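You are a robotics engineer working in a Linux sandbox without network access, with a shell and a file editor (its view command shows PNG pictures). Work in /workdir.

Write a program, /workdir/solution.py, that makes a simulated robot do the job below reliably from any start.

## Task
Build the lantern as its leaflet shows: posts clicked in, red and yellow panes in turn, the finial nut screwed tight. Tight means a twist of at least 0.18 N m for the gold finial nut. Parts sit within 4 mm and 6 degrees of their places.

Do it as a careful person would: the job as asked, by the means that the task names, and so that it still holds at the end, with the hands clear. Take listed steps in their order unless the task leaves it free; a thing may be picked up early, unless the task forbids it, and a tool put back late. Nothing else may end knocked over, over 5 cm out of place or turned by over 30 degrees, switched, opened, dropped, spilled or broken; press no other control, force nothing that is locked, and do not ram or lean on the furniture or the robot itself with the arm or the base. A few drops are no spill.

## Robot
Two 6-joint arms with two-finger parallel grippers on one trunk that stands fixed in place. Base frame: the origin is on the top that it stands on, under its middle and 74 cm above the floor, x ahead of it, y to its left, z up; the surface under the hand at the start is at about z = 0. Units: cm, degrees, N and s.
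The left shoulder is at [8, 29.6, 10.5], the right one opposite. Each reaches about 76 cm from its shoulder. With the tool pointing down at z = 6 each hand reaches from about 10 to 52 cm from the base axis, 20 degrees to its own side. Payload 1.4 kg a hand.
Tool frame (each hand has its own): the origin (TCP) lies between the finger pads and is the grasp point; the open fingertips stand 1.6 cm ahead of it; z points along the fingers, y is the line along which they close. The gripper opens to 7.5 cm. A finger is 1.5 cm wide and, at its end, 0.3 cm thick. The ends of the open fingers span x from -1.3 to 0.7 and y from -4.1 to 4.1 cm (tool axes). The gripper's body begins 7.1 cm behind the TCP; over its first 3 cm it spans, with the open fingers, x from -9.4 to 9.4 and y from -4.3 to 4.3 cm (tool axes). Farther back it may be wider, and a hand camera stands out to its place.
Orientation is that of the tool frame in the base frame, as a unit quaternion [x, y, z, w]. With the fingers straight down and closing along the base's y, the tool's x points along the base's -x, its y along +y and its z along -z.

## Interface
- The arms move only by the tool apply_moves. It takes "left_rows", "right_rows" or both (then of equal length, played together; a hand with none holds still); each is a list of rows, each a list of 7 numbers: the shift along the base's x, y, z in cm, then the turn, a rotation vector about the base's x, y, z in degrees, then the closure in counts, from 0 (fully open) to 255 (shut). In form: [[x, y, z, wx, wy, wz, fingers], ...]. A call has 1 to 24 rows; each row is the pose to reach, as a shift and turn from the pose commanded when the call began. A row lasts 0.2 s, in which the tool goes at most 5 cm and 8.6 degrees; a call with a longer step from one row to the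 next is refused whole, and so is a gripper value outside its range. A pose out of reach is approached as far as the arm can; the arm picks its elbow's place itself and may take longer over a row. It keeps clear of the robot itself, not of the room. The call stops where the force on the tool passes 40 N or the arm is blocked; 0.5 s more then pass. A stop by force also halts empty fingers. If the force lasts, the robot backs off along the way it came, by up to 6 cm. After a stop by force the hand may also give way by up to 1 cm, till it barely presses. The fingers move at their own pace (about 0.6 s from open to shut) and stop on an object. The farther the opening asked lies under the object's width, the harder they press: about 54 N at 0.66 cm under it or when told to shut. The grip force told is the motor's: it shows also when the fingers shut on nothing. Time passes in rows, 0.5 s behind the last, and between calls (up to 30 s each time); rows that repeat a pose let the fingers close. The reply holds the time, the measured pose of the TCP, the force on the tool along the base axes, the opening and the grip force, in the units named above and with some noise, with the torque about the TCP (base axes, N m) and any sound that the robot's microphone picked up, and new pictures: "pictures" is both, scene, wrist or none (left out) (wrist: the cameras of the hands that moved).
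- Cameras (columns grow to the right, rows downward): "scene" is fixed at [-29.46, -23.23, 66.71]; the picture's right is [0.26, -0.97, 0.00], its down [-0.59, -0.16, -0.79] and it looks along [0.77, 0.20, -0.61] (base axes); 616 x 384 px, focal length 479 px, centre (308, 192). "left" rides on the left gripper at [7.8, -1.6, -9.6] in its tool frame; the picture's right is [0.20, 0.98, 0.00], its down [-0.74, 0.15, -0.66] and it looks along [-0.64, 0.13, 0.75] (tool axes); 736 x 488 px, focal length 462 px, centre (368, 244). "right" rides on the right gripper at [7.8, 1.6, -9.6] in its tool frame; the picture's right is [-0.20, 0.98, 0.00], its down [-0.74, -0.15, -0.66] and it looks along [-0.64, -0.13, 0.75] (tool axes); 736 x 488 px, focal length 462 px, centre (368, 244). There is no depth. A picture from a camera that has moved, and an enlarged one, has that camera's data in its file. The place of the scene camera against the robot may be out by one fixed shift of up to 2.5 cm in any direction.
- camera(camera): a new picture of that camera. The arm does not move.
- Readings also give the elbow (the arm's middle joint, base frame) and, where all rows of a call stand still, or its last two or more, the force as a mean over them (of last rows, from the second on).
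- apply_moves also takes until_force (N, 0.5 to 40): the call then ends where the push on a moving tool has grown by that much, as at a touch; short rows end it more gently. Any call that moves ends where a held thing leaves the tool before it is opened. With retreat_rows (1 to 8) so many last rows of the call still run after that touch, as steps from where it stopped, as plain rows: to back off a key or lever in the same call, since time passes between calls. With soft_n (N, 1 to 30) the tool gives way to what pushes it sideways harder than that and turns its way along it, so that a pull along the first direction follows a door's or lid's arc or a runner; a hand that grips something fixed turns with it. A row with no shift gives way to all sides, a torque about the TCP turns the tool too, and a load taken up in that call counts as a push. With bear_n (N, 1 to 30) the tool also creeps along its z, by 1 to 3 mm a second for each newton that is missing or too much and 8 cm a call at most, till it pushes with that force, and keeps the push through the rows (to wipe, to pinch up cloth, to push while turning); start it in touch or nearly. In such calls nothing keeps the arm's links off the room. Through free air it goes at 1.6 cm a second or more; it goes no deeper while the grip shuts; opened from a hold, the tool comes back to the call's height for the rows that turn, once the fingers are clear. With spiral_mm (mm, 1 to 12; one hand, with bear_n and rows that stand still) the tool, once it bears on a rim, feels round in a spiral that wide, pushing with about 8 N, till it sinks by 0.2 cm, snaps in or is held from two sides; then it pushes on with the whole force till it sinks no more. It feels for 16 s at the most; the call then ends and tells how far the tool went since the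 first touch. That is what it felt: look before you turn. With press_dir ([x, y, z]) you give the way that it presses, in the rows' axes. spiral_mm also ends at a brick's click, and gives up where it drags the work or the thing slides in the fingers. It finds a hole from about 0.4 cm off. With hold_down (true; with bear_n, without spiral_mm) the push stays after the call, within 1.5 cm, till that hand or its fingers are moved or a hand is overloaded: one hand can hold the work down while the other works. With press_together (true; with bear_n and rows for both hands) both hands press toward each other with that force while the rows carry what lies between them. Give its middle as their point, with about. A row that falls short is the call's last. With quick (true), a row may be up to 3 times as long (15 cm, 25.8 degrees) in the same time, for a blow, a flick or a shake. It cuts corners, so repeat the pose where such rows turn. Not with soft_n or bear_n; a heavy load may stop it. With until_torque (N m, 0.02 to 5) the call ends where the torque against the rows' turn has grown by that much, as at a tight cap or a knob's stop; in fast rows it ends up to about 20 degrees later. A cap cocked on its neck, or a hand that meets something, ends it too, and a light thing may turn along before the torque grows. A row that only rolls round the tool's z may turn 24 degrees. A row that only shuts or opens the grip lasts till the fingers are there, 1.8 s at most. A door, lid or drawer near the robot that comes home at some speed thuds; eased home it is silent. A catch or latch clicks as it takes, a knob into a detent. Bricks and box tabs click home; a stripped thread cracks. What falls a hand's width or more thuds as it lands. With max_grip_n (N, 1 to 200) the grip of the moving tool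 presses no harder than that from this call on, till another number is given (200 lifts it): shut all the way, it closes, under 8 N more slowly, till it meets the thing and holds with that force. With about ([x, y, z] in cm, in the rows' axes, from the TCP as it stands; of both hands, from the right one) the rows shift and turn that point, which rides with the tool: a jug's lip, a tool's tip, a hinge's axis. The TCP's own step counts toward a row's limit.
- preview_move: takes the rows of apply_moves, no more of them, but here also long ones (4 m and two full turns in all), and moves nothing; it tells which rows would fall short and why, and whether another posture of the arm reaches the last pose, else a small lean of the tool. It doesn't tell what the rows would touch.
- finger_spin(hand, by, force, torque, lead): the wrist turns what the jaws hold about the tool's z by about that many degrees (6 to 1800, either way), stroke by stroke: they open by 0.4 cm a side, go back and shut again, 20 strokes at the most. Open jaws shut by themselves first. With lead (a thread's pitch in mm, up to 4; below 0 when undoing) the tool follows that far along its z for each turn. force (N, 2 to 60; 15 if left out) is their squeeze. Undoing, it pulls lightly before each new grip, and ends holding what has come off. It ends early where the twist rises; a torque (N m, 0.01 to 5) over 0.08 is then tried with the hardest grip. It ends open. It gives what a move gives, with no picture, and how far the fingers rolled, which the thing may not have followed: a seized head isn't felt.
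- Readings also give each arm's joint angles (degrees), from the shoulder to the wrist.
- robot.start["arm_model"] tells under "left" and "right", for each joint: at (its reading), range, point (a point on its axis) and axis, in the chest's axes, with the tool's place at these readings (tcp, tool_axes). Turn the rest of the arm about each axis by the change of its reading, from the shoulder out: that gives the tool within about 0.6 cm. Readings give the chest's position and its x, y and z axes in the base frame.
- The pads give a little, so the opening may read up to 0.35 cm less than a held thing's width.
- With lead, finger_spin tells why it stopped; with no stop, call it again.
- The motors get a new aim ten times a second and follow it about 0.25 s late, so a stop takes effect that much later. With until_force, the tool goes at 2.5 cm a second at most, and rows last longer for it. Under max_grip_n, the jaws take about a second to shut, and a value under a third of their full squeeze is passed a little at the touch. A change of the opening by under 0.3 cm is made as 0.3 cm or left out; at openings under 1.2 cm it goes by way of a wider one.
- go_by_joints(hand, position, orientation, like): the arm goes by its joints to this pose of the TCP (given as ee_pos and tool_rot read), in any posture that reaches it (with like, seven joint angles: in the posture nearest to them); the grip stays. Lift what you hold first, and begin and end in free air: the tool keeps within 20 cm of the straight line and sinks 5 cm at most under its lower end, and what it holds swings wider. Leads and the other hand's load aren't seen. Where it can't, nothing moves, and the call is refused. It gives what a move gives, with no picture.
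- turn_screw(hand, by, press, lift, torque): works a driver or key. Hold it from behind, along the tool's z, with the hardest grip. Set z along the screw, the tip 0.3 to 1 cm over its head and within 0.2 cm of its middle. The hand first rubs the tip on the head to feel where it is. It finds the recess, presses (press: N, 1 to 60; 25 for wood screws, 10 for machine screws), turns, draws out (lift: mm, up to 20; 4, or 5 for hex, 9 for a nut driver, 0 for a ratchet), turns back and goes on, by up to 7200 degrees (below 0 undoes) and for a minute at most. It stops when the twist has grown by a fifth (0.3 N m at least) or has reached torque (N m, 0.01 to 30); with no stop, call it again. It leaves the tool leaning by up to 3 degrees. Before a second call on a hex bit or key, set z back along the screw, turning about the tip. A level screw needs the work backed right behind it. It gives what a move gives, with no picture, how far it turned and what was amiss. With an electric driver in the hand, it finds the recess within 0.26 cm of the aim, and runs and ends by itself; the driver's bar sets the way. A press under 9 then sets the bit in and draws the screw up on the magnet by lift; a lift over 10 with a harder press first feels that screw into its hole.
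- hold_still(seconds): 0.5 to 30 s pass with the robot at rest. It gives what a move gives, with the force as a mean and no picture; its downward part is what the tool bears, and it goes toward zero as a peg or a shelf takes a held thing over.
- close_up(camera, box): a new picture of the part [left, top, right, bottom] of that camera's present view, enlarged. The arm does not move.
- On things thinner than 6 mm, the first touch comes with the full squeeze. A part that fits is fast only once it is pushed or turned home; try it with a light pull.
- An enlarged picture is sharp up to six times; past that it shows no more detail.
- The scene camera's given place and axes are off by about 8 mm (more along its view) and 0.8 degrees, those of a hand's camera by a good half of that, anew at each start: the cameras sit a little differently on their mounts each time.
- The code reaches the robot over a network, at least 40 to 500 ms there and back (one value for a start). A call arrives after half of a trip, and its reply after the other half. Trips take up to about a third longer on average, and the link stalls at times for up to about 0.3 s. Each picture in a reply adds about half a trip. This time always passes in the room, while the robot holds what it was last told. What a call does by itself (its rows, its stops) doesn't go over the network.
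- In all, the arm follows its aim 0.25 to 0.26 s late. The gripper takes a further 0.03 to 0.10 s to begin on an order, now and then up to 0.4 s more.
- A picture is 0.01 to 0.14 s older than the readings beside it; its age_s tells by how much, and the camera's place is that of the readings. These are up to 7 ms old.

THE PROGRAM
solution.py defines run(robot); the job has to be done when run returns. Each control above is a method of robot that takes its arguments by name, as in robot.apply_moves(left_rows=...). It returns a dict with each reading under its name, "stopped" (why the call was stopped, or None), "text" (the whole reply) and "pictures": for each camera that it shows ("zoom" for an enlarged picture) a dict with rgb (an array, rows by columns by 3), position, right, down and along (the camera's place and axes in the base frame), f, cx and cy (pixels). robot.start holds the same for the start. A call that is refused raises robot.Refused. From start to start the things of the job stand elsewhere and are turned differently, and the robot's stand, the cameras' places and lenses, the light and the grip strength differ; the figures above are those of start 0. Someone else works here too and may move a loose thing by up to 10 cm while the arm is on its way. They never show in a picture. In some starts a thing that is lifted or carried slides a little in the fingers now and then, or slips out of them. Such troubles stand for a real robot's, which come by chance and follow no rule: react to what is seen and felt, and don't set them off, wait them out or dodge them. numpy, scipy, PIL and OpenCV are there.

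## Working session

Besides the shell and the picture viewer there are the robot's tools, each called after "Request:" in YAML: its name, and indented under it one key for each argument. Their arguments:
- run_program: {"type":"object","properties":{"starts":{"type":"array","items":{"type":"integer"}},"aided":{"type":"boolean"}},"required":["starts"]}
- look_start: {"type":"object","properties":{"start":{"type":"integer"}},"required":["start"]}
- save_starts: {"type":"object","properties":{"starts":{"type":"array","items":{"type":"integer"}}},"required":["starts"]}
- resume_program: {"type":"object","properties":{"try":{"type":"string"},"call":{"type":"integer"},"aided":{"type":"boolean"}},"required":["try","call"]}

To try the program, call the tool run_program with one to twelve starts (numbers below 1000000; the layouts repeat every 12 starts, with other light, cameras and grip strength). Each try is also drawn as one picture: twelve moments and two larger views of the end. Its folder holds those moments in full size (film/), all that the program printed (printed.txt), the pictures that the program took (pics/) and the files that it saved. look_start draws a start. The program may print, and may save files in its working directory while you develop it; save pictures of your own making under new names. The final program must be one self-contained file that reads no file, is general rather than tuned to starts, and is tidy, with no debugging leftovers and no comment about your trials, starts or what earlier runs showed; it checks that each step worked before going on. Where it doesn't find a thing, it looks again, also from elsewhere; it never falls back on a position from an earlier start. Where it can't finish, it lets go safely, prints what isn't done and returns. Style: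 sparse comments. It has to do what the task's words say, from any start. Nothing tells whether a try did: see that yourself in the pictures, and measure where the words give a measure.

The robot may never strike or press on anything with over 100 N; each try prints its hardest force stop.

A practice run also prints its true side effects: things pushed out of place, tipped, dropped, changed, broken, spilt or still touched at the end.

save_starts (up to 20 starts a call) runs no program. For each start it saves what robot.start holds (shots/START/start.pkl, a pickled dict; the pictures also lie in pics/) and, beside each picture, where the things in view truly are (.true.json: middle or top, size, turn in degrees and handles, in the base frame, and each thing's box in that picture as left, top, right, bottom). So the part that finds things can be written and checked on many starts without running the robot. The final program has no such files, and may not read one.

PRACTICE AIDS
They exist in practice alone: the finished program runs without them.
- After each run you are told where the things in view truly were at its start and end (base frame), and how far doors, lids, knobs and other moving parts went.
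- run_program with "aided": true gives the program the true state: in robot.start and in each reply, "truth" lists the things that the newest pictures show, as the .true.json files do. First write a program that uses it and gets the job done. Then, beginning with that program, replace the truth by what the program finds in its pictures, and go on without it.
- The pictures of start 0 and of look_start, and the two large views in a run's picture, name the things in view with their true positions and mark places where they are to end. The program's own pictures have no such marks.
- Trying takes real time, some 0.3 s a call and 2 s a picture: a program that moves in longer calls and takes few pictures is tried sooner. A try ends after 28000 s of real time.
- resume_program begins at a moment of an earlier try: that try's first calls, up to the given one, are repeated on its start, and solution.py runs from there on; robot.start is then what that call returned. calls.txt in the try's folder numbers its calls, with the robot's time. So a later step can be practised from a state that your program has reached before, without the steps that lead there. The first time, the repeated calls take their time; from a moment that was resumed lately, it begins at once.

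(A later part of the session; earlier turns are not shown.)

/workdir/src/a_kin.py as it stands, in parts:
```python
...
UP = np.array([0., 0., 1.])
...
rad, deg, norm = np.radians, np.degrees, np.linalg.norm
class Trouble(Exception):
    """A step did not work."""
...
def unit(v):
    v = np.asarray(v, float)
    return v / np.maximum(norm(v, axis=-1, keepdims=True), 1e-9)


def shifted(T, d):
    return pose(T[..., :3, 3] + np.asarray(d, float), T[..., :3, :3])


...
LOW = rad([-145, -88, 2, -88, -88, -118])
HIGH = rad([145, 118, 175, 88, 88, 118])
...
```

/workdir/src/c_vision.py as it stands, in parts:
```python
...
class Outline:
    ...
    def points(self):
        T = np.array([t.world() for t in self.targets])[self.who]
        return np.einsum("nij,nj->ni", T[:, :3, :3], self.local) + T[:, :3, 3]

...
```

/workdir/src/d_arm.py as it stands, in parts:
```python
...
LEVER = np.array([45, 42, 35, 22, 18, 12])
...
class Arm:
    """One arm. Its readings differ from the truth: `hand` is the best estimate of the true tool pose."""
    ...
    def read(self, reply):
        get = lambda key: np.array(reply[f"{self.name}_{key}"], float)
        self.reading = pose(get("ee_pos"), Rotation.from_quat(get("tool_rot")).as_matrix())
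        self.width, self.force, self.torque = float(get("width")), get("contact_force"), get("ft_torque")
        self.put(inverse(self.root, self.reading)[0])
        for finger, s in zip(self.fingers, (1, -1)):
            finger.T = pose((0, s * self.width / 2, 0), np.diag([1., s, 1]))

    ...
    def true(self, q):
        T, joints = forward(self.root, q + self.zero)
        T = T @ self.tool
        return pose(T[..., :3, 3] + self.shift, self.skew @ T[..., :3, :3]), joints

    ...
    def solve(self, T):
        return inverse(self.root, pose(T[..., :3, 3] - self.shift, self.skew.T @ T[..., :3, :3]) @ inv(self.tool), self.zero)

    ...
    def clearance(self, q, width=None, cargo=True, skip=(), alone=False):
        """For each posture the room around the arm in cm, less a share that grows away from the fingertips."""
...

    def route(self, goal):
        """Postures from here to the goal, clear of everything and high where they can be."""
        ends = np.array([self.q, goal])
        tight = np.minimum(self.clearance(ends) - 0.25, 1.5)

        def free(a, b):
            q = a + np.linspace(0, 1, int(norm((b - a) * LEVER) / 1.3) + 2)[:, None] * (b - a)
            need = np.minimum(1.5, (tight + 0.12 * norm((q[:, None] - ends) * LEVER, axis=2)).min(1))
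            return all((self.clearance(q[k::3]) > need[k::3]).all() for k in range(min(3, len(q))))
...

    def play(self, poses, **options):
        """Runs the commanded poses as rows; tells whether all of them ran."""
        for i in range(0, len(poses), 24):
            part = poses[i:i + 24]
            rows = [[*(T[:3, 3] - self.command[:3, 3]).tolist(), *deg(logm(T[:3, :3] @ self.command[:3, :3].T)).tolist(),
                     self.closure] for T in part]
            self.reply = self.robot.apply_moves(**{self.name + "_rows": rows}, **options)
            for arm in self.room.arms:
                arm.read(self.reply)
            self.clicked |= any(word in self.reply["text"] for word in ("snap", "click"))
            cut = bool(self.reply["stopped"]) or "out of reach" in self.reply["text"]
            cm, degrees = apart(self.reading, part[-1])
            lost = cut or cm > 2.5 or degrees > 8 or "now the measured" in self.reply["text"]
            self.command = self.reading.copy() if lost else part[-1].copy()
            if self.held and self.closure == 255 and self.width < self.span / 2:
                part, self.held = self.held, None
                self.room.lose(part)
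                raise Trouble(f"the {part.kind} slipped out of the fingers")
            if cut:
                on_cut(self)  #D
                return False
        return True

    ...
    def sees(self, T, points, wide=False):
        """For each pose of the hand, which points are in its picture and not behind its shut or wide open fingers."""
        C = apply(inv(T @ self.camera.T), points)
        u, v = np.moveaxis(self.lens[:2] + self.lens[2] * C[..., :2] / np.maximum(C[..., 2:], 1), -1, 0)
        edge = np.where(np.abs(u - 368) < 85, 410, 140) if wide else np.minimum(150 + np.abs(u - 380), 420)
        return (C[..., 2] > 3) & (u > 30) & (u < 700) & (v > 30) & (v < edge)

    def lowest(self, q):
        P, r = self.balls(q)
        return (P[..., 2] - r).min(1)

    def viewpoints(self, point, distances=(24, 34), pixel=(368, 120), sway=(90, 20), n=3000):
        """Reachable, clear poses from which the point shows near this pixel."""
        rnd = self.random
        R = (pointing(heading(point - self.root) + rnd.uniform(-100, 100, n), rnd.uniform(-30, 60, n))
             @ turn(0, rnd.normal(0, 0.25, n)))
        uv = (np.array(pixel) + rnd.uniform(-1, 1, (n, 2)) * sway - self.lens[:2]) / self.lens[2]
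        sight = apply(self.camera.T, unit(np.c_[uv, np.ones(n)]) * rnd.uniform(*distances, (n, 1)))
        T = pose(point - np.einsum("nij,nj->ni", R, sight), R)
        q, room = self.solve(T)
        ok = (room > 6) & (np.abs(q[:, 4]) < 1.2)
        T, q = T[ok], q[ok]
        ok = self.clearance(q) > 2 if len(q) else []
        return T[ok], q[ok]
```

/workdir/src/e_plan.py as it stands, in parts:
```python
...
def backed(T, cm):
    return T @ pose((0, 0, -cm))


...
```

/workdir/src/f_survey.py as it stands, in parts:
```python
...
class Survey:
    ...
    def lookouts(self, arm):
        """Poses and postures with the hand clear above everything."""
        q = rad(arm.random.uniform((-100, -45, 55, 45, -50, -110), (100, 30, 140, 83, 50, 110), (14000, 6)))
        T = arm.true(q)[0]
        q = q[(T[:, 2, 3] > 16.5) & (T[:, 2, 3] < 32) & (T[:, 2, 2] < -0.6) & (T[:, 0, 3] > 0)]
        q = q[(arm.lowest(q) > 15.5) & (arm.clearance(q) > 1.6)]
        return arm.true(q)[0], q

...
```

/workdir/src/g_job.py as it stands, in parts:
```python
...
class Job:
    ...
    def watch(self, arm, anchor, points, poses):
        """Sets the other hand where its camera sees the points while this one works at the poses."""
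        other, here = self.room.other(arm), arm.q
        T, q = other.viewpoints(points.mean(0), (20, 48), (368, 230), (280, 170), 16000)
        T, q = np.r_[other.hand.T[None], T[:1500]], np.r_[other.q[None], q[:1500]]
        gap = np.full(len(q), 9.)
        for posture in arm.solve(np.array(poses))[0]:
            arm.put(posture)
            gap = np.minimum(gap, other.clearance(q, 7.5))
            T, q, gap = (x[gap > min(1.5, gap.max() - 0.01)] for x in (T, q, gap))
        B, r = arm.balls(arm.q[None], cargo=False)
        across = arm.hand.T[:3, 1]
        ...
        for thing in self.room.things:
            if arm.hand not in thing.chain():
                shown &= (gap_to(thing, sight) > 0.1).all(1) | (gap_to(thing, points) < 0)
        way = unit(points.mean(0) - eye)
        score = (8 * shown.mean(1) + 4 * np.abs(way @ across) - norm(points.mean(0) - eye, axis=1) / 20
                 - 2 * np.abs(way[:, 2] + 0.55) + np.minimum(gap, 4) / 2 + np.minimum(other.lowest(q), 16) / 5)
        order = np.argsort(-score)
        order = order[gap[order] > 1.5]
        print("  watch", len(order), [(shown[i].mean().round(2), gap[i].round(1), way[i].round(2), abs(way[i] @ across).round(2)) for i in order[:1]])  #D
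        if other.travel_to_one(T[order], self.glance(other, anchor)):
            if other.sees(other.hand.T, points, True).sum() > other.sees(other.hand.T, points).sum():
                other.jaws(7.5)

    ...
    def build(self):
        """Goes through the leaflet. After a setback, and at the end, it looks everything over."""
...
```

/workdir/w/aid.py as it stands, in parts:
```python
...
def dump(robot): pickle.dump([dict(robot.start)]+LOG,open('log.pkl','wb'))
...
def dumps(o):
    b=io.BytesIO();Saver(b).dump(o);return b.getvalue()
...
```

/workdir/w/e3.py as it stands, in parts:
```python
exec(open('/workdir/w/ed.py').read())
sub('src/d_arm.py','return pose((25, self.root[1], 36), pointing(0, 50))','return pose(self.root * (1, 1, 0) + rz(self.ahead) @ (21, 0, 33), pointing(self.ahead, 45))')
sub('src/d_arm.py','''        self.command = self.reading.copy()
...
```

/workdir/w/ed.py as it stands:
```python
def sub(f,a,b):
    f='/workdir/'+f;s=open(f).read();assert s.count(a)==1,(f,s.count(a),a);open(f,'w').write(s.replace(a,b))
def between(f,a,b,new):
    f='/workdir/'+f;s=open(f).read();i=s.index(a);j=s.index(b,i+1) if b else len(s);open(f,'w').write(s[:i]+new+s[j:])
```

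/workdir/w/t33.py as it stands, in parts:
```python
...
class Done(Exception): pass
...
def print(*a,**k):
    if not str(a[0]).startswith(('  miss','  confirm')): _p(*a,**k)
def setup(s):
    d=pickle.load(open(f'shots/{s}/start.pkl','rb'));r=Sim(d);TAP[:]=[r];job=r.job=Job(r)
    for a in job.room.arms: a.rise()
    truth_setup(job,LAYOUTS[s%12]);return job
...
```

```bash
cd /workdir; for f in w/aid.py w/x.sh w/r.sh w/x6.py w/x7.py w/ed.py w/lib.py w/t33.py w/t37.py; do echo "=== $f"; cat $f; done
```

```text
=== w/aid.py

# ---- development aids (never in the final file)
import pickle,time,traceback
from PIL import Image
LOG=[]
class Tap:
    def __init__(s,r): TAP[:]=[s];s.r=r;s.start=r.start;s.Refused=r.Refused;s.truth=r.start.get('truth');s.last=r.start;s.tag='';s.n=0;s.pics=0
    def __getattr__(s,k):
        f=getattr(s.r,k)
        def g(**kw):
            o=f(**kw);s.n+=1
            if 'time' in o: s.last=o
            if o.get('pictures'):
                s.truth=o.get('truth');s.pics+=1
                if 0: LOG.append(dict(tag=s.tag,n=s.n,pictures={c:dict(p) for c,p in o['pictures'].items()},cam=kw.get('camera'),truth=o.get('truth'),last={a:b for a,b in s.last.items() if a not in('pictures','truth')}))
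            return o
        return g
def dump(robot): pickle.dump([dict(robot.start)]+LOG,open('log.pkl','wb'))
KINDS={'lantern base':'base','lantern roof':'roof','lantern post':'post','red lantern pane':'red','yellow lantern pane':'yellow','ring light':'ring','gold finial nut':'nut'}
def true_pose(t):
    k=KINDS[t['name']];c=np.array(t['centre'],float)
    if k=='nut' or t['tilt']>30: 
        R=rz(t["yaw"])@ry(t["tilt"]);return pose(c-R[:,2]*t['size'][2]/2,R)
    return pose([c[0],c[1],t['foot_top_z'][0]],rz(t['yaw']))
def truth_nodes(things): return [Node(KINDS[t['name']],true_pose(t)) for t in things or [] if t['name'] in KINDS]
def show(a,tag=''):
    r=a.reply;print(f"  [{a.robot.n}] {tag}",a.name,'lag',((a.reading-a.command)[:3,3]*10).round(1),'F',a.force,'tq',a.torque,'w',a.width,[l[:170] for l in r['text'].split('\n') if not l.startswith(('left_','right_','chest','time','stops so')) and 'allow a turn' not in l])
def keep(job,fit):
    V=[v for v,_ in fit.looks];N=list(set(n for t in list(fit.things)+[v.camera for v in V]+list(fit.free)+[t for _,T in fit.looks for t in T] for n in t.chain()));I={n:i for i,n in enumerate(N)};I[None]=None
    pickle.dump(dict(nodes=[(n.kind,n.T,I[n.parent]) for n in N],looks=[(v.key,I[v.camera],[I[t] for t in T]) for v,T in fit.looks],free={I[n]:x for n,x in fit.free.items()},things=[I[t] for t in fit.things],truth=TAP[0].truth),open(f'k{TAP[0].n:04d}.pkl','wb'))
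import builtins
def print0(*a,**k):
    if TAP and not getattr(TAP[0],'offline',0):
        with open('dbg.txt','a') as f: builtins.print(*a,file=f)
    else: builtins.print(*a,**k)
_vi=View.__init__
def _view_init(s,p,c):
    _vi(s,p,c);s.key=(np.round(p['position'],2).tolist(),float(p['f']),TAP[0].pics if TAP else 0)
View.__init__=_view_init;TAP=[]
def draw(fit,view):
    im=(255*(np.clip(view.rgb,0,255)/255)**.8).astype(np.uint8)
    for o,goal,value,reach,noise in getattr(fit,'jobs',[]):
        if o.view is not view: continue
        uv=view.project(o.points())[0];miss=goal-(uv*o.normal).sum(1)[:,None]
        hit=((np.abs(miss)<2.5*noise[:,None])&(value>.25)).any(1)
        for u,h in zip(uv,hit): cv2.circle(im,tuple(np.round(u*8).astype(int)),7,(0,255,0) if h else (0,0,255),-1,cv2.LINE_AA,3)
    return im
def report(job,fit,tag):
    n=TAP[0].n;s=[]
    for k,(view,tg) in enumerate(fit.looks):
        s.append('/'.join('%.2f:%d'%fit.support([t],view) for t in tg if t.parent is None or t.parent.kind=='palm')+' all %.2f:%d'%fit.support(None,view))
        Image.fromarray(draw(fit,view)).save(f'f{n:04d}_{k}_{tag.replace(" ","_")}.jpg',quality=88)
    mv=' '.join(f"{nd.kind}({apart(T0,nd.T)[0]*10:.1f},{apart(T0,nd.T)[1]:.1f})" for nd,(T0,_) in fit.free.items() if nd.parent is None or nd.parent.kind=='palm')
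    print(f'  [{n}] {tag}:',' | '.join(s),mv)
def true_of(job,node):
    if node is None: return None
    L=[t for t in TAP[0].truth or [] if KINDS.get(t['name'])==node.kind]
    if not L: return None
    c=apply(node.world(),[0,0,L[0]['size'][2]/2]);t=min(L,key=lambda t:norm(c-t['centre']));return (np.round(c-t['centre'],1).tolist(),t['centre'],t['yaw'],t['tilt'])
def rough_racks(room):
    for kinds,rack in ((('post',),'post rack'),(('red','yellow'),'pane rack')):
        P=room.of(*kinds);R=P[0].T[:3,:3];X=np.array([p.place for p in P])@R
        c=(X.min(0)+X.max(0))/2;c[2]=0;room.things.append(Node(rack,pose(R@c,R)))
def truth_setup(job,truth):
    room=job.room;room.things=truth_nodes(truth);rough_racks(room);room.widen(room.things);room.floor=0
    for p in room.of('post'): p.attach(room.of('post rack')[0])
    for p in room.of('red','yellow'): p.attach(room.of('pane rack')[0])
    job.base=room.of('base')[0];room.seats=[s for r in room.of('post rack','pane rack') for s in rack_seats(r)]
    for s in room.seats: s.part=min(room.of('post','red','yellow'),key=lambda p:norm(p.place-s.node.place));s.part.rest=s.part.T.copy()
    job.steps=lantern_seats(job.base);room.seats+=job.steps
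import io,zlib,base64
class Saver(pickle.Pickler):
    def persistent_id(s,o):
        if isinstance(o,type) and globals().get(o.__name__) is o and o.__module__==Trouble.__module__: return ('c',o.__name__)
        if isinstance(o,Tap): return ('r',0)
        if isinstance(o,Hold): return ('h',[(k,v.index(o)) for k,v in HOLDS.items() if o in v][0])
        if isinstance(o,list):
            for k,v in SHAPE.items():
                if o is v: return ('s',k)
def dumps(o):
    b=io.BytesIO();Saver(b).dump(o);return b.getvalue()
def loads(b,robot=None):
    class L(pickle.Unpickler):
        def persistent_load(s,p): return {'c':lambda k:globals()[k],'r':lambda k:robot,'s':lambda k:SHAPE[k],'h':lambda k:HOLDS[k[0]][k[1]]}[p[0]](p[1])
    return L(io.BytesIO(b)).load()
def checkpoint(job):
    shots,job.survey.shots=job.survey.shots,[];r=TAP[0]
    for a in job.room.arms: a.reply=None
    open(f's{r.n:04d}.pkl','wb').write(dumps(job));job.survey.shots=shots;print(f'CHECKPOINT {r.n} t={r.last["time"]:.0f}')
    STOP[0]-=1
    if STOP[0]<0: raise Done()
STOP=[999]
def on_cut(a):
    print('  CUT',a.name,a.robot.n,'q',deg(a.q).round(),'tcp',a.hand.place,'cam',a.camera.place,'elbow',a.reply[a.name+'_elbow'],'F',a.force,[l[:200] for l in a.reply['text'].split('\n') if not l.startswith(('left_','right_','chest','time','stops so'))])
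def keep_survey(sv):
    if not TAP: return
    shots,sv.shots=sv.shots,[]
    for a in sv.room.arms: a.reply=None
    open(f'v{TAP[0].n:04d}.pkl','wb').write(dumps((sv,[(s.key,s.arm,s.q,s.camera.T,s.other_q) for s in shots])));sv.shots=shots
_si=Shot.__init__
def _shot_init(s,p,arm): _si(s,p,arm);s.other_q=arm.room.other(arm).q
Shot.__init__=_shot_init
def tell_plan(job,seat):
    p=job.plan;print(seat.kind.upper(),'' if p.seat is seat else 'DETOUR',p.seat.node.place.round(1),round(p.score,1),p.arm.name,'lean',angle(p.pick[:3,2],-UP).round(),angle(p.place[:3,2],-UP).round())
np.set_printoptions(suppress=True,precision=2,linewidth=200,legacy='1.25')
=== w/x.sh
#!/bin/bash
# build an experiment: src + aids + given files
cd /workdir; cat src/*.py w/aid.py "$@" > solution.py; python3 -m py_compile solution.py
=== w/r.sh
#!/bin/bash
# r.sh RUN N [driver]: build for resume from checkpoint N of RUN
cd /workdir; python3 - <<P > w/state.py
import base64,zlib
print('STATE=',repr(base64.b64encode(zlib.compress(open('runs/$1/s%04d.pkl'%$2,'rb').read())).decode()));print('STATE_N=$2')
P
w/x.sh w/state.py ${3:-w/x6.py}
=== w/x6.py
class Done(Exception): pass
def run(robot):
    robot=Tap(robot)
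    if 'STATE' in globals():
        job=loads(zlib.decompress(base64.b64decode(STATE)),robot);robot.n=STATE_N
        fresh=globals().get('upgrade');fresh and fresh(job)
    else: job=Job(robot)
    try: job.build()
    except Done: pass
    except Exception: traceback.print_exc()
    print('cpu',round(time.process_time()),'calls',robot.n,'pics',robot.pics)
=== w/x7.py
class Done(Exception): pass
def run(robot):
    robot=Tap(robot)
    if 'STATE' in globals():
        job=loads(zlib.decompress(base64.b64decode(STATE)),robot);robot.n=STATE_N
        fresh=globals().get('upgrade');fresh and fresh(job)
    else: job=Job(robot)
    try: job.build()
    except Done: pass
    except Exception: traceback.print_exc()
    print('cpu',round(time.process_time()),'calls',robot.n,'pics',robot.pics)

def peek(job,tag):
    r=TAP[0];a=job.room.other(job.plan.arm);a.look(apply(job.base.T,block(8,8,11,19)));T=r.truth or []
    print('  PEEK',tag,[(t['name'][-4:],t['centre'],t['yaw'],t['tilt']) for t in T if t['name'] in('lantern base','gold finial nut','lantern roof')])
def nut_hook(job,stops,T,centre,now):
    arm=job.plan.arm
    if stops: print(repr(arm.reply['stopped']));peek(job,'stop')
    if stops==2:
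        T0=arm.command
        for a in range(0,61,4):
            arm.play([orbit(T0,centre,-a)]*3);show(arm,f'wind {a} {deg(logm(arm.reading[:3,:3] @ T0[:3, :3].T)[2]):.1f}')
            if a%12==0: peek(job,a)
        raise Done()
def upgrade(job):
    job.unsure=False;job.survey.absent=[]
    for a in job.room.arms: a.clicked=False
    p=job.plan;part,job.plan=job.onward(p.arm,p.seat);p=p._replace(place=p.arm.hand.T)
    try: job.tighten(p,job.aim(part,p))
    except Done: pass
    STOP[0]=0;job.steps[0].part=None
=== w/ed.py
def sub(f,a,b):
    f='/workdir/'+f;s=open(f).read();assert s.count(a)==1,(f,s.count(a),a);open(f,'w').write(s.replace(a,b))
def between(f,a,b,new):
    f='/workdir/'+f;s=open(f).read();i=s.index(a);j=s.index(b,i+1) if b else len(s);open(f,'w').write(s[:i]+new+s[j:])
=== w/lib.py
import glob
exec(''.join(open(f).read() for f in sorted(glob.glob('/workdir/src/*.py'))))
exec(open('/workdir/w/dev.py').read());exec(open('/workdir/w/aid.py').read())
np.set_printoptions(suppress=True,precision=2,linewidth=180)
class Fake:
    class Refused(Exception): pass
    def __init__(s,start): s.start=start
def loadfit(run,n):
    k=pickle.load(open(f'{run}/k{n:04d}.pkl','rb'));P=sorted((f for f in glob.glob(run+'/pics/*.png') if '/000_' not in f),key=lambda f:int(f.split('/')[-1].split('_')[0]))
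    N=[Node(kind,T) for kind,T,_ in k['nodes']]
    for nd,(_,_,p) in zip(N,k['nodes']): nd.parent=None if p is None else N[p]
    looks=[]
    for (pos,f,i),c,T in k['looks']:
        p=loadpng(P[i-1]);assert norm(p['position']-pos)<.05,(p['position'],pos)
        looks.append((View(p,N[c]),[N[t] for t in T]))
    return Fit(looks,{N[i]:x for i,x in k['free'].items()},[N[i] for i in k['things']]),k['truth']
=== w/t33.py
# dry run with a perfect robot and no vision
exec(open('w/lib.py').read())
import sys;exec(open('w/layout_table.py').read())
class Done(Exception): pass
class Sim(Fake):
    def __init__(s,start):
        s.start=start;s.last={k:v for k,v in start.items() if k!='pictures'};s.n=0;s.t=0;s.truth=None;s.offline=1;s.pics=0;s.strokes=0
    def apply_moves(s,left_rows=None,right_rows=None,**o):
        name='left' if left_rows else 'right';rows=np.array(left_rows or right_rows);s.n+=1;s.t+=.2*len(rows)+.8;r=s.last=dict(s.last,stopped=None,text='',time=s.t)
        R0=Rotation.from_quat(r[name+'_tool_rot']).as_matrix();P=pose(np.array(r[name+'_ee_pos'])+rows[:,:3],expm(rad(rows[:,3:6]))@R0)
        A=np.r_[pose(r[name+'_ee_pos'],R0)[None],P];st=np.array([apart(a,b) for a,b in zip(A,A[1:])]).max(0)
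        assert st[0]<5 and st[1]<8.6,st
        arm=getattr(s.job.room,name);room=inverse(arm.root,P)[1]
        if room.min()<-1.5: print('  REACH',name,room.min().round(1),traceback.extract_stack()[-4].name,traceback.extract_stack()[-3].name)
        r[name+'_ee_pos']=P[-1,:3,3];r[name+'_tool_rot']=Rotation.from_matrix(P[-1,:3,:3]).as_quat()
        w=7.5*(1-rows[-1,6]/255)
        if rows[-1,6]==255 and 'max_grip_n' in o and s.job.plan: w=s.job.plan.hold.width
        elif rows[-1,6]==255: w=r[name+'_width'] if arm.closure==255 and getattr(arm,'was',0)==255 else 0
        arm.was=rows[-1,6];r[name+'_width']=w
        if traceback.extract_stack()[-4].name=='press': r['text']='heard: snap'
        if 'until_torque' in o:
            s.strokes+=1
            if s.strokes>3: r['text']='the torque grew';r['stopped']='x';r[name+'_ee_pos']=P[0,:3,3];r[name+'_tool_rot']=Rotation.from_matrix(P[0,:3,:3]).as_quat()
        return r
class Good:
    def support(s,*a): return 1,100
Job.fix=lambda *a,**k:Good();show=peek=nut_hook=checkpoint=on_cut=lambda *a:0;true_of=lambda *a:0
Survey.review=lambda s:0
_lag=Arm.lag
Arm.lag=lambda a:-1 if a.robot.strokes==1 else _lag(a)
_p=print
def print(*a,**k):
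    if not str(a[0]).startswith(('  miss','  confirm')): _p(*a,**k)
def setup(s):
    d=pickle.load(open(f'shots/{s}/start.pkl','rb'));r=Sim(d);TAP[:]=[r];job=r.job=Job(r)
    for a in job.room.arms: a.rise()
    truth_setup(job,LAYOUTS[s%12]);return job
if __name__=='__main__':
  for s in map(int,sys.argv[1:]):
    print('== layout',s);t0=time.time()
    try: job=setup(s);job.build()
    except Exception: traceback.print_exc(file=sys.stdout)
    print('cpu',round(time.time()-t0),'calls',job.robot.n,'t',round(job.robot.t),flush=True)
=== w/t37.py
__name__='x';exec(open('w/t33.py').read())
import sys

_r=Arm.route
def route(a,goal):
    try: return _r(a,goal)
    except Trouble:
        print('from',deg(a.q).round(),a.hand.place,'to',deg(goal).round(),a.true(goal)[0][:3,3],a.true(goal)[0][:3,2],a.clearance(np.array([a.q,goal])),[f.name for f in traceback.extract_stack()][-5:])
        T=a.true(goal)[0]
        for k in range(0,16,2):
            q,r=a.solve(backed(T,k));q2,r2=a.solve(shifted(T,k*UP));print('  back',k,r.round(),a.clearance(q[None]),'up',r2.round(),a.clearance(q2[None]))
        raise Done()
Arm.route=route
for s in map(int,sys.argv[1:]):
    job=setup(s)
    try: job.build()
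    except Done: pass
```

```bash
cd /workdir; cat > w/t37.py <<'E'
__name__='x';exec(open('w/t33.py').read())
import sys

_r=Arm.route
def route(a,goal):
    try: return _r(a,goal)
    except Trouble:
        names=[f.name for f in traceback.extract_stack()][-5:]
        if 'travel_to_one' in names: raise
        print('from',deg(a.q).round(),a.hand.place,'to',deg(goal).round(),a.true(goal)[0][:3,3],a.true(goal)[0][:3,2],a.clearance(np.array([a.q,goal])),names)
        T=a.true(goal)[0]
        for k in range(0,16,2):
            q,r=a.solve(backed(T,k));q2,r2=a.solve(shifted(T,k*UP));print('  back',k,r.round(),a.clearance(q[None]),'up',r2.round(),a.clearance(q2[None]))
        pickle.dump((dumps(job),a.name,goal),open(f'w/route{s}.pkl','wb'))
        raise Done()
Arm.route=route
for s in map(int,sys.argv[1:]):
    job=setup(s)
    try: job.build()
    except Done: pass
E
(python3 w/t37.py 8 > w/o1.txt 2>&1 &  python3 w/t37.py 10 > w/o2.txt 2>&1; wait); tail -22 w/o1.txt; tail -22 w/o2.txt
```

```text
POST  [ 9.8 -6.9  1.4] 12.5 left lean 10.0 10.0
  watch 5 [(1.0, 3.0, array([-0.45,  0.81, -0.38]), 0.45)]
POST  [  9.8 -14.1   1.4] 12.4 left lean 20.0 20.0
  watch 0 []
POST  [ 16.1 -17.7   1.4] 12.0 left lean 25.0 25.0
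  watch 0 []
POST  [ 22.4 -14.1   1.4] 12.5 left lean 20.0 20.0
  watch 1 [(1.0, 2.2, array([ 0.82,  0.13, -0.56]), 0.81)]
POST  [22.4 -6.9  1.4] 12.8 left lean 15.0 15.0
  watch 11 [(1.0, 2.1, array([ 0.59,  0.55, -0.59]), 0.74)]
RED  [13.  -5.1  1.1] 11.3 right lean 20.0 20.0
  watch 226 [(1.0, 2.2, array([ 0.36, -0.81, -0.47]), 0.88)]
RED  [ 13.  -15.9   1.1] 7.7 right lean 5.0 5.0
from [-1.  8. 96. 75. -5. 81.] [ 36.58 -27.86  12.  ] to [ 79. -30. 127.  82.   5. -71.] [ 11.18 -17.89  12.1 ] [-0.08  0.04 -1.  ] [1.5 1. ] ['build', 'advance', 'put', 'travel', 'route']
  back 0 6.0 [1.] up 6.0 [1.]
  back 2 2.0 [1.83] up 2.0 [1.91]
  back 4 -2.0 [1.76] up -2.0 [1.91]
  back 6 -7.0 [1.7] up -6.0 [1.91]
  back 8 -11.0 [2.16] up -10.0 [2.39]
  back 10 -15.0 [2.72] up -15.0 [2.77]
  back 12 -19.0 [2.92] up -19.0 [2.96]
  back 14 -24.0 [3.12] up -23.0 [3.17]
POST  [17.4 -5.1  1.4] 13.1 left lean 10.0 10.0
  watch 28 [(1.0, 2.6, array([ 0.7 ,  0.5 , -0.51]), 0.69)]
POST  [ 16.1 -12.2   1.4] 12.8 left lean 15.0 15.0
  watch 2 [(1.0, 2.1, array([ 0.78,  0.42, -0.47]), 0.88)]
POST  [ 21.5 -16.9   1.4] 12.2 left lean 25.0 25.0
  watch 2 [(1.0, 2.0, array([ 0.85,  0.21, -0.49]), 0.87)]
POST  [ 28.4 -14.5   1.4] 12.1 right lean 25.0 25.0
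  watch 500 [(1.0, 3.2, array([ 0.46, -0.72, -0.52]), 0.82)]
POST  [29.7 -7.4  1.4] 12.7 left lean 15.0 15.0
  watch 31 [(1.0, 3.6, array([ 0.39,  0.78, -0.5 ]), 0.84)]
RED  [20.9 -3.9  1.1] 11.4 right lean 10.0 10.0
  watch 121 [(1.0, 3.1, array([-0.15, -0.89, -0.44]), 0.79)]
RED  [ 18.8 -14.5   1.1] 6.8 right lean 15.0 15.0
from [ -8.  22.  77.  79. -15.  88.] [ 42.94 -35.4   11.99] to [ 46. -21. 121.  81.  15. -93.] [ 18.07 -17.34  12.09] [-0.2   0.17 -0.97] [1.43 1.  ] ['build', 'advance', 'put', 'travel', 'route']
  back 0 7.0 [1.] up 7.0 [1.]
  back 2 3.0 [1.7] up 3.0 [1.91]
  back 4 -2.0 [1.59] up -1.0 [1.91]
  back 6 -6.0 [1.58] up -6.0 [1.91]
  back 8 -11.0 [1.96] up -10.0 [2.39]
  back 10 -15.0 [3.4] up -14.0 [3.39]
  back 12 -20.0 [3.57] up -19.0 [3.51]
  back 14 -25.0 [3.69] up -24.0 [3.64]
```

```bash
cd /workdir; cat > w/e1.py <<'E'
exec(open('w/ed.py').read())
between('src/d_arm.py','    def route(self, goal):','    def play(','''    def connect(self, ends):
        """Postures from one end to the other, clear of everything and high where they can be; or None."""
        tight = np.minimum(self.clearance(ends) - 0.25, 1.5)

        def free(a, b):
            q = a + np.linspace(0, 1, int(norm((b - a) * LEVER) / 1.3) + 2)[:, None] * (b - a)
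            need = np.minimum(1.5, (tight + 0.12 * norm((q[:, None] - ends) * LEVER, axis=2)).min(1))
            return all((self.clearance(q[k::3]) > need[k::3]).all() for k in range(min(3, len(q))))

        if norm((ends[1] - ends[0]) * LEVER) < 12 and free(*ends):
            return ends
        for scatter in (0.25, 0.5):
            s = np.clip(self.random.uniform(-0.3, 1.3, (400, 1)), 0, 1)
            q = ends[0] + s * (ends[1] - ends[0]) + self.random.normal(0, scatter, (400, 6)) * self.random.uniform(0.3, 1, (400, 1))
            q = q[((q > LOW + 0.1) & (q < HIGH - 0.1)).all(1) & (np.abs(q[:, 4]) < 1.3) & (q[:, 2] > 0.6)]
            q = np.r_[ends, q[self.clearance(q) > 2]]
            low = np.clip(16.5 - self.lowest(q), 0, 12) / 3
            cost = (norm((q[:, None] - q) * LEVER, axis=2) + 3) * (1 + np.maximum(low[:, None], low))
            checked = set()
            for _ in range(40):
                before = dijkstra(cost, indices=1, return_predecessors=True)[1]
                if before[0] < 0:
                    break
                path = [0]
                while path[-1] != 1:
                    path.append(before[path[-1]])
                for a, b in zip(path, path[1:]):
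                    if (a, b) not in checked and not free(q[a], q[b]):
                        cost[a, b] = cost[b, a] = 0
                        break
                    checked.add((a, b))
                else:
                    return q[path]

    def way_out(self, q):
        """Short steps from a posture to one that is high up and has room around it."""
        way, gap = [q], self.clearance(q[None])[0]
        while len(way) < 25 and (gap < 2.5 or self.lowest(way[-1][None])[0] < 16):
            q = way[-1] + 2 * unit(self.random.normal(size=(80, 6))) / LEVER
            room = deg(np.minimum(q - LOW, HIGH - q).min(1))
            gaps = np.minimum(self.clearance(q), self.clearance((q + way[-1]) / 2) + 0.2)
            score = np.where((gaps > min(gap - 0.05, 1.5)) & (room > 2), 2 * np.minimum(gaps, 3) + self.lowest(q), -np.inf)
            if not np.isfinite(score.max()):
                break
            way.append(q[np.argmax(score)])
            gap = gaps[np.argmax(score)]
        return np.array(way)

    def route(self, goal):
        path = self.connect(np.array([self.q, goal]))
        if path is None:
            out, back = self.way_out(self.q), self.way_out(goal)
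            path = self.connect(np.array([out[-1], back[-1]]))
            if path is None:
                raise Trouble(f"no clear way for the {self.name} arm")
            path = np.r_[out[:-1], path, back[-2::-1]]
        return path

''')
sub('src/d_arm.py','''    def viewpoints(self''','''    def lookouts(self, point):
        """Poses and clear postures from which the point is in the picture."""
        q = rad(self.random.uniform((-100, -50, 40, 10, -62, -110), (100, 50, 150, 82, 62, 110), (60000, 6)))
        T = self.true(q)[0]
        seen = (self.sees(T, [point]) | self.sees(T, [point], True))[:, 0]
        q = q[seen & (T[:, 2, 3] > 5) & (T[:, 0, 3] > 0) & (norm(T[:, :3, 3] - point, axis=1) < 48)][:3000]
        q = q[self.clearance(q, 7.5) > 2]
        return self.true(q)[0], q

    def viewpoints(self''')
sub('src/g_job.py','''other.viewpoints(points.mean(0), (20, 48), (368, 230), (280, 170), 16000)''','other.lookouts(points.mean(0))')
sub('src/g_job.py','''abs(way[i] @ across).round(2)) for''','''abs(way[i] @ across).round(2), eye[i].round(), deg(q[i]).round()) for''')
E
python3 w/e1.py; (python3 w/t33.py 8 > w/o1.txt 2>&1 &  python3 w/t33.py 10 > w/o2.txt 2>&1; wait); cat w/o1.txt w/o2.txt
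```

```text
== layout 8
RING  [ 16.1 -10.5   2.6] 8.4 left lean 40.0 40.0
  watch 8 [(1.0, 3.7, array([-0.35,  0.92, -0.16]), 0.93, array([ 25., -33.,  17.]), array([  6., -10., 112.,  76.,  36., -74.]))]
POST  [16.1 -3.3  1.4] 13.1 left lean 10.0 10.0
  watch 24 [(1.0, 3.9, array([-0.57,  0.27, -0.78]), 0.57, array([ 36., -13.,  32.]), array([  8.,   1., 110.,  62.,  51., 103.]))]
POST  [ 9.8 -6.9  1.4] 12.5 left lean 10.0 10.0
  watch 17 [(1.0, 3.1, array([-0.57,  0.06, -0.82]), 0.57, array([30., -9., 33.]), array([ 17.,  -7., 108.,  75.,  41., 102.]))]
POST  [  9.8 -14.1   1.4] 12.4 left lean 20.0 20.0
  watch 0 []
POST  [ 16.1 -17.7   1.4] 12.0 left lean 25.0 25.0
  watch 0 []
POST  [ 22.4 -14.1   1.4] 12.5 left lean 20.0 20.0
  watch 1 [(0.75, 3.1, array([-0.49,  0.22, -0.84]), 0.38, array([ 40., -22.,  35.]), array([ -9.,  -4., 106.,  56.,  43., 109.]))]
POST  [22.4 -6.9  1.4] 12.8 left lean 15.0 15.0
  watch 16 [(1.0, 2.3, array([-0.57, -0.02, -0.82]), 0.54, array([44., -6., 36.]), array([15., 29., 62., 81., 47., 97.]))]
RED  [13.  -5.1  1.1] 11.3 right lean 20.0 20.0
  watch 148 [(1.0, 2.9, array([ 0.1 , -0.82, -0.57]), 0.76, array([ 9., 23., 26.]), array([-36., -20., 113.,  82., -25.,   4.]))]
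RED  [ 13.  -15.9   1.1] 7.7 right lean 5.0 5.0
  watch 389 [(1.0, 3.6, array([-0.38, -0.7 , -0.6 ]), 0.8, array([31., 17., 34.]), array([-51., -11.,  87.,  68.,  -4.,  83.]))]
RED  [ 22.4 -10.5   1.1] 9.8 right lean 10.0 10.0
  watch 329 [(1.0, 3.9, array([-0.48, -0.62, -0.62]), 0.48, array([44., 17., 33.]), array([-29.,  -2.,  83.,  57., -33., 106.]))]
YELLOW  [  9.8 -10.5   1.1] 8.8 right lean 15.0 15.0
  watch 260 [(1.0, 3.9, array([-0.57, -0.47, -0.68]), 0.57, array([38., 12., 39.]), array([-44.,  -1.,  70.,  72., -16., 109.]))]
YELLOW  [ 19.2 -15.9   1.1] 10.1 right lean 20.0 20.0
  watch 500 [(1.0, 3.2, array([ 0.37, -0.69, -0.62]), 0.78, array([ 7.,  7., 27.]), array([-52., -19., 121.,  48., -28., -60.]))]
YELLOW  [19.2 -5.1  1.1] 8.1 right lean 25.0 25.0
  watch 150 [(1.0, 3.5, array([-0.33, -0.79, -0.52]), 0.85, array([33., 28., 28.]), array([-21., -15.,  96.,  70., -25.,  87.]))]
ROOF  [ 16.1 -10.5   9.9] 12.3 right lean 20.0 20.0
  watch 285 [(0.67, 2.9, array([ 0.17, -0.82, -0.54]), 0.56, array([10., 19., 28.]), array([-24., -23., 118.,  66., -55., -15.]))]
NUT DETOUR [40. -4.  0.] 0.9 left lean 34.0 34.0
NUT DETOUR [ 38. -12.   0.] 7.8 right lean 41.0 34.0
NUT  [ 16.1 -10.5  14. ] 9.9 left lean 25.0 25.0
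  watch 6 [(1.0, 2.1, array([ 0.12,  0.97, -0.22]), 0.29, array([ 14., -30.,  20.]), array([ -2., -14., 121.,  80.,  42., -35.]))]
  strokes 0 85 [ 16.1 -10.5  13.8]
cpu 86 calls 312 t 611
== layout 10
RING  [22.9 -9.8  2.6] 8.2 left lean 40.0 40.0
  watch 45 [(1.0, 2.4, array([-0.44,  0.79, -0.42]), 0.85, array([ 35., -31.,  25.]), array([ 17., -13., 105.,  64.,  20., -92.]))]
POST  [24.3 -2.7  1.4] 13.2 left lean 10.0 10.0
  watch 43 [(1.0, 2.2, array([ 0.61,  0.57, -0.54]), 0.84, array([  3., -22.,  23.]), array([ 89., -27., 113.,  78., -20.,  19.]))]
POST  [17.4 -5.1  1.4] 13.1 left lean 10.0 10.0
  watch 26 [(1.0, 3.9, array([-0.56,  0.26, -0.79]), 0.57, array([ 39., -15.,  35.]), array([  3.,   1.,  95.,  73.,  39., 109.]))]
POST  [ 16.1 -12.2   1.4] 12.8 left lean 15.0 15.0
  watch 5 [(1.0, 3.4, array([-0.56,  0.25, -0.79]), 0.37, array([ 35., -21.,  32.]), array([ -9.,  -0., 108.,  74.,  46.,  85.]))]
POST  [ 21.5 -16.9   1.4] 12.2 left lean 25.0 25.0
  watch 4 [(1.0, 1.9, array([-0.68,  0.13, -0.72]), 0.6, array([ 41., -21.,  25.]), array([ -7.,   6., 110.,  64.,  33., 100.]))]
POST  [ 28.4 -14.5   1.4] 12.1 right lean 25.0 25.0
  watch 500 [(1.0, 3.2, array([ 0.36, -0.79, -0.49]), 0.79, array([15., 14., 23.]), array([-72., -19., 110.,  50.,   2.,  24.]))]
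POST  [29.7 -7.4  1.4] 12.7 left lean 15.0 15.0
  watch 23 [(1.0, 2.9, array([ 0.54,  0.58, -0.61]), 0.79, array([ 14., -25.,  23.]), array([ -7., -19., 125.,  71.,  41.,   3.]))]
RED  [20.9 -3.9  1.1] 11.4 right lean 10.0 10.0
  watch 88 [(1.0, 2.6, array([ 0.05, -0.89, -0.45]), 0.86, array([19., 32., 24.]), array([-17., -24., 108.,  82., -28.,  58.]))]
RED  [ 18.8 -14.5   1.1] 6.8 right lean 15.0 15.0
  watch 496 [(1.0, 3.6, array([-0.43, -0.55, -0.71]), 0.7, array([41., 13., 42.]), array([  -8.,   11.,   79.,   79.,  -60., -105.]))]
RED DETOUR [ 36.2 -27.3   0.5] 9.8 right lean 25.0 25.0
  watch 500 [(0.88, 3.7, array([ 0.31, -0.87, -0.38]), 0.84, array([24.,  6., 20.]), array([-46.,  10.,  90.,  43., -40.,  14.]))]
RED  [ 29.  -11.    1.1] 11.4 right lean 10.0 10.0
  watch 500 [(1.0, 3.0, array([ 0.58, -0.52, -0.63]), 0.67, array([ 9.,  8., 28.]), array([-54., -21., 110.,  45., -17., -43.]))]
YELLOW  [16.8 -8.6  1.1] 10.9 right lean 15.0 15.0
  watch 227 [(0.88, 3.3, array([-0.7 , -0.11, -0.71]), 0.66, array([39., -5., 28.]), array([-32.,  49.,  53.,  82., -58., -79.]))]
YELLOW  [ 24.9 -15.7   1.1] 10.2 right lean 10.0 10.0
  watch 500 [(1.0, 3.9, array([ 0.26, -0.73, -0.64]), 0.77, array([15., 12., 30.]), array([-75.,   3.,  77.,  78.,  25.,  12.]))]
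YELLOW DETOUR [ 36.2 -27.3   0.5] 7.0 right lean 30.0 30.0
  watch 500 [(0.88, 3.3, array([-0.01, -0.93, -0.37]), 0.93, array([36.,  7., 19.]), array([-44.,  17.,  83.,  36., -12.,  38.]))]
YELLOW  [27.  -5.1  1.1] 9.8 right lean 10.0 10.0
  watch 191 [(1.0, 3.8, array([-0.36, -0.83, -0.42]), 0.87, array([41., 27., 22.]), array([-12.,  -6., 103.,  51., -40.,  96.]))]
ROOF  [22.9 -9.8  9.9] 12.4 right lean 20.0 20.0
  watch 338 [(0.67, 3.5, array([ 0.3 , -0.8 , -0.52]), 0.62, array([13., 17., 26.]), array([-32., -14., 111.,  64., -49.,  -8.]))]
NUT DETOUR [46. -4.  0.] 0.9 left lean 50.0 34.0
NUT  [22.9 -9.8 14. ] 10.2 right lean 20.0 20.0
  watch 322 [(1.0, 3.5, array([-0.04, -0.99, -0.14]), 0.62, array([24., 19., 20.]), array([-31., -15., 108.,  64., -54.,  63.]))]
  strokes -20 110 [22.9  -9.8  13.65]
cpu 71 calls 336 t 652
```

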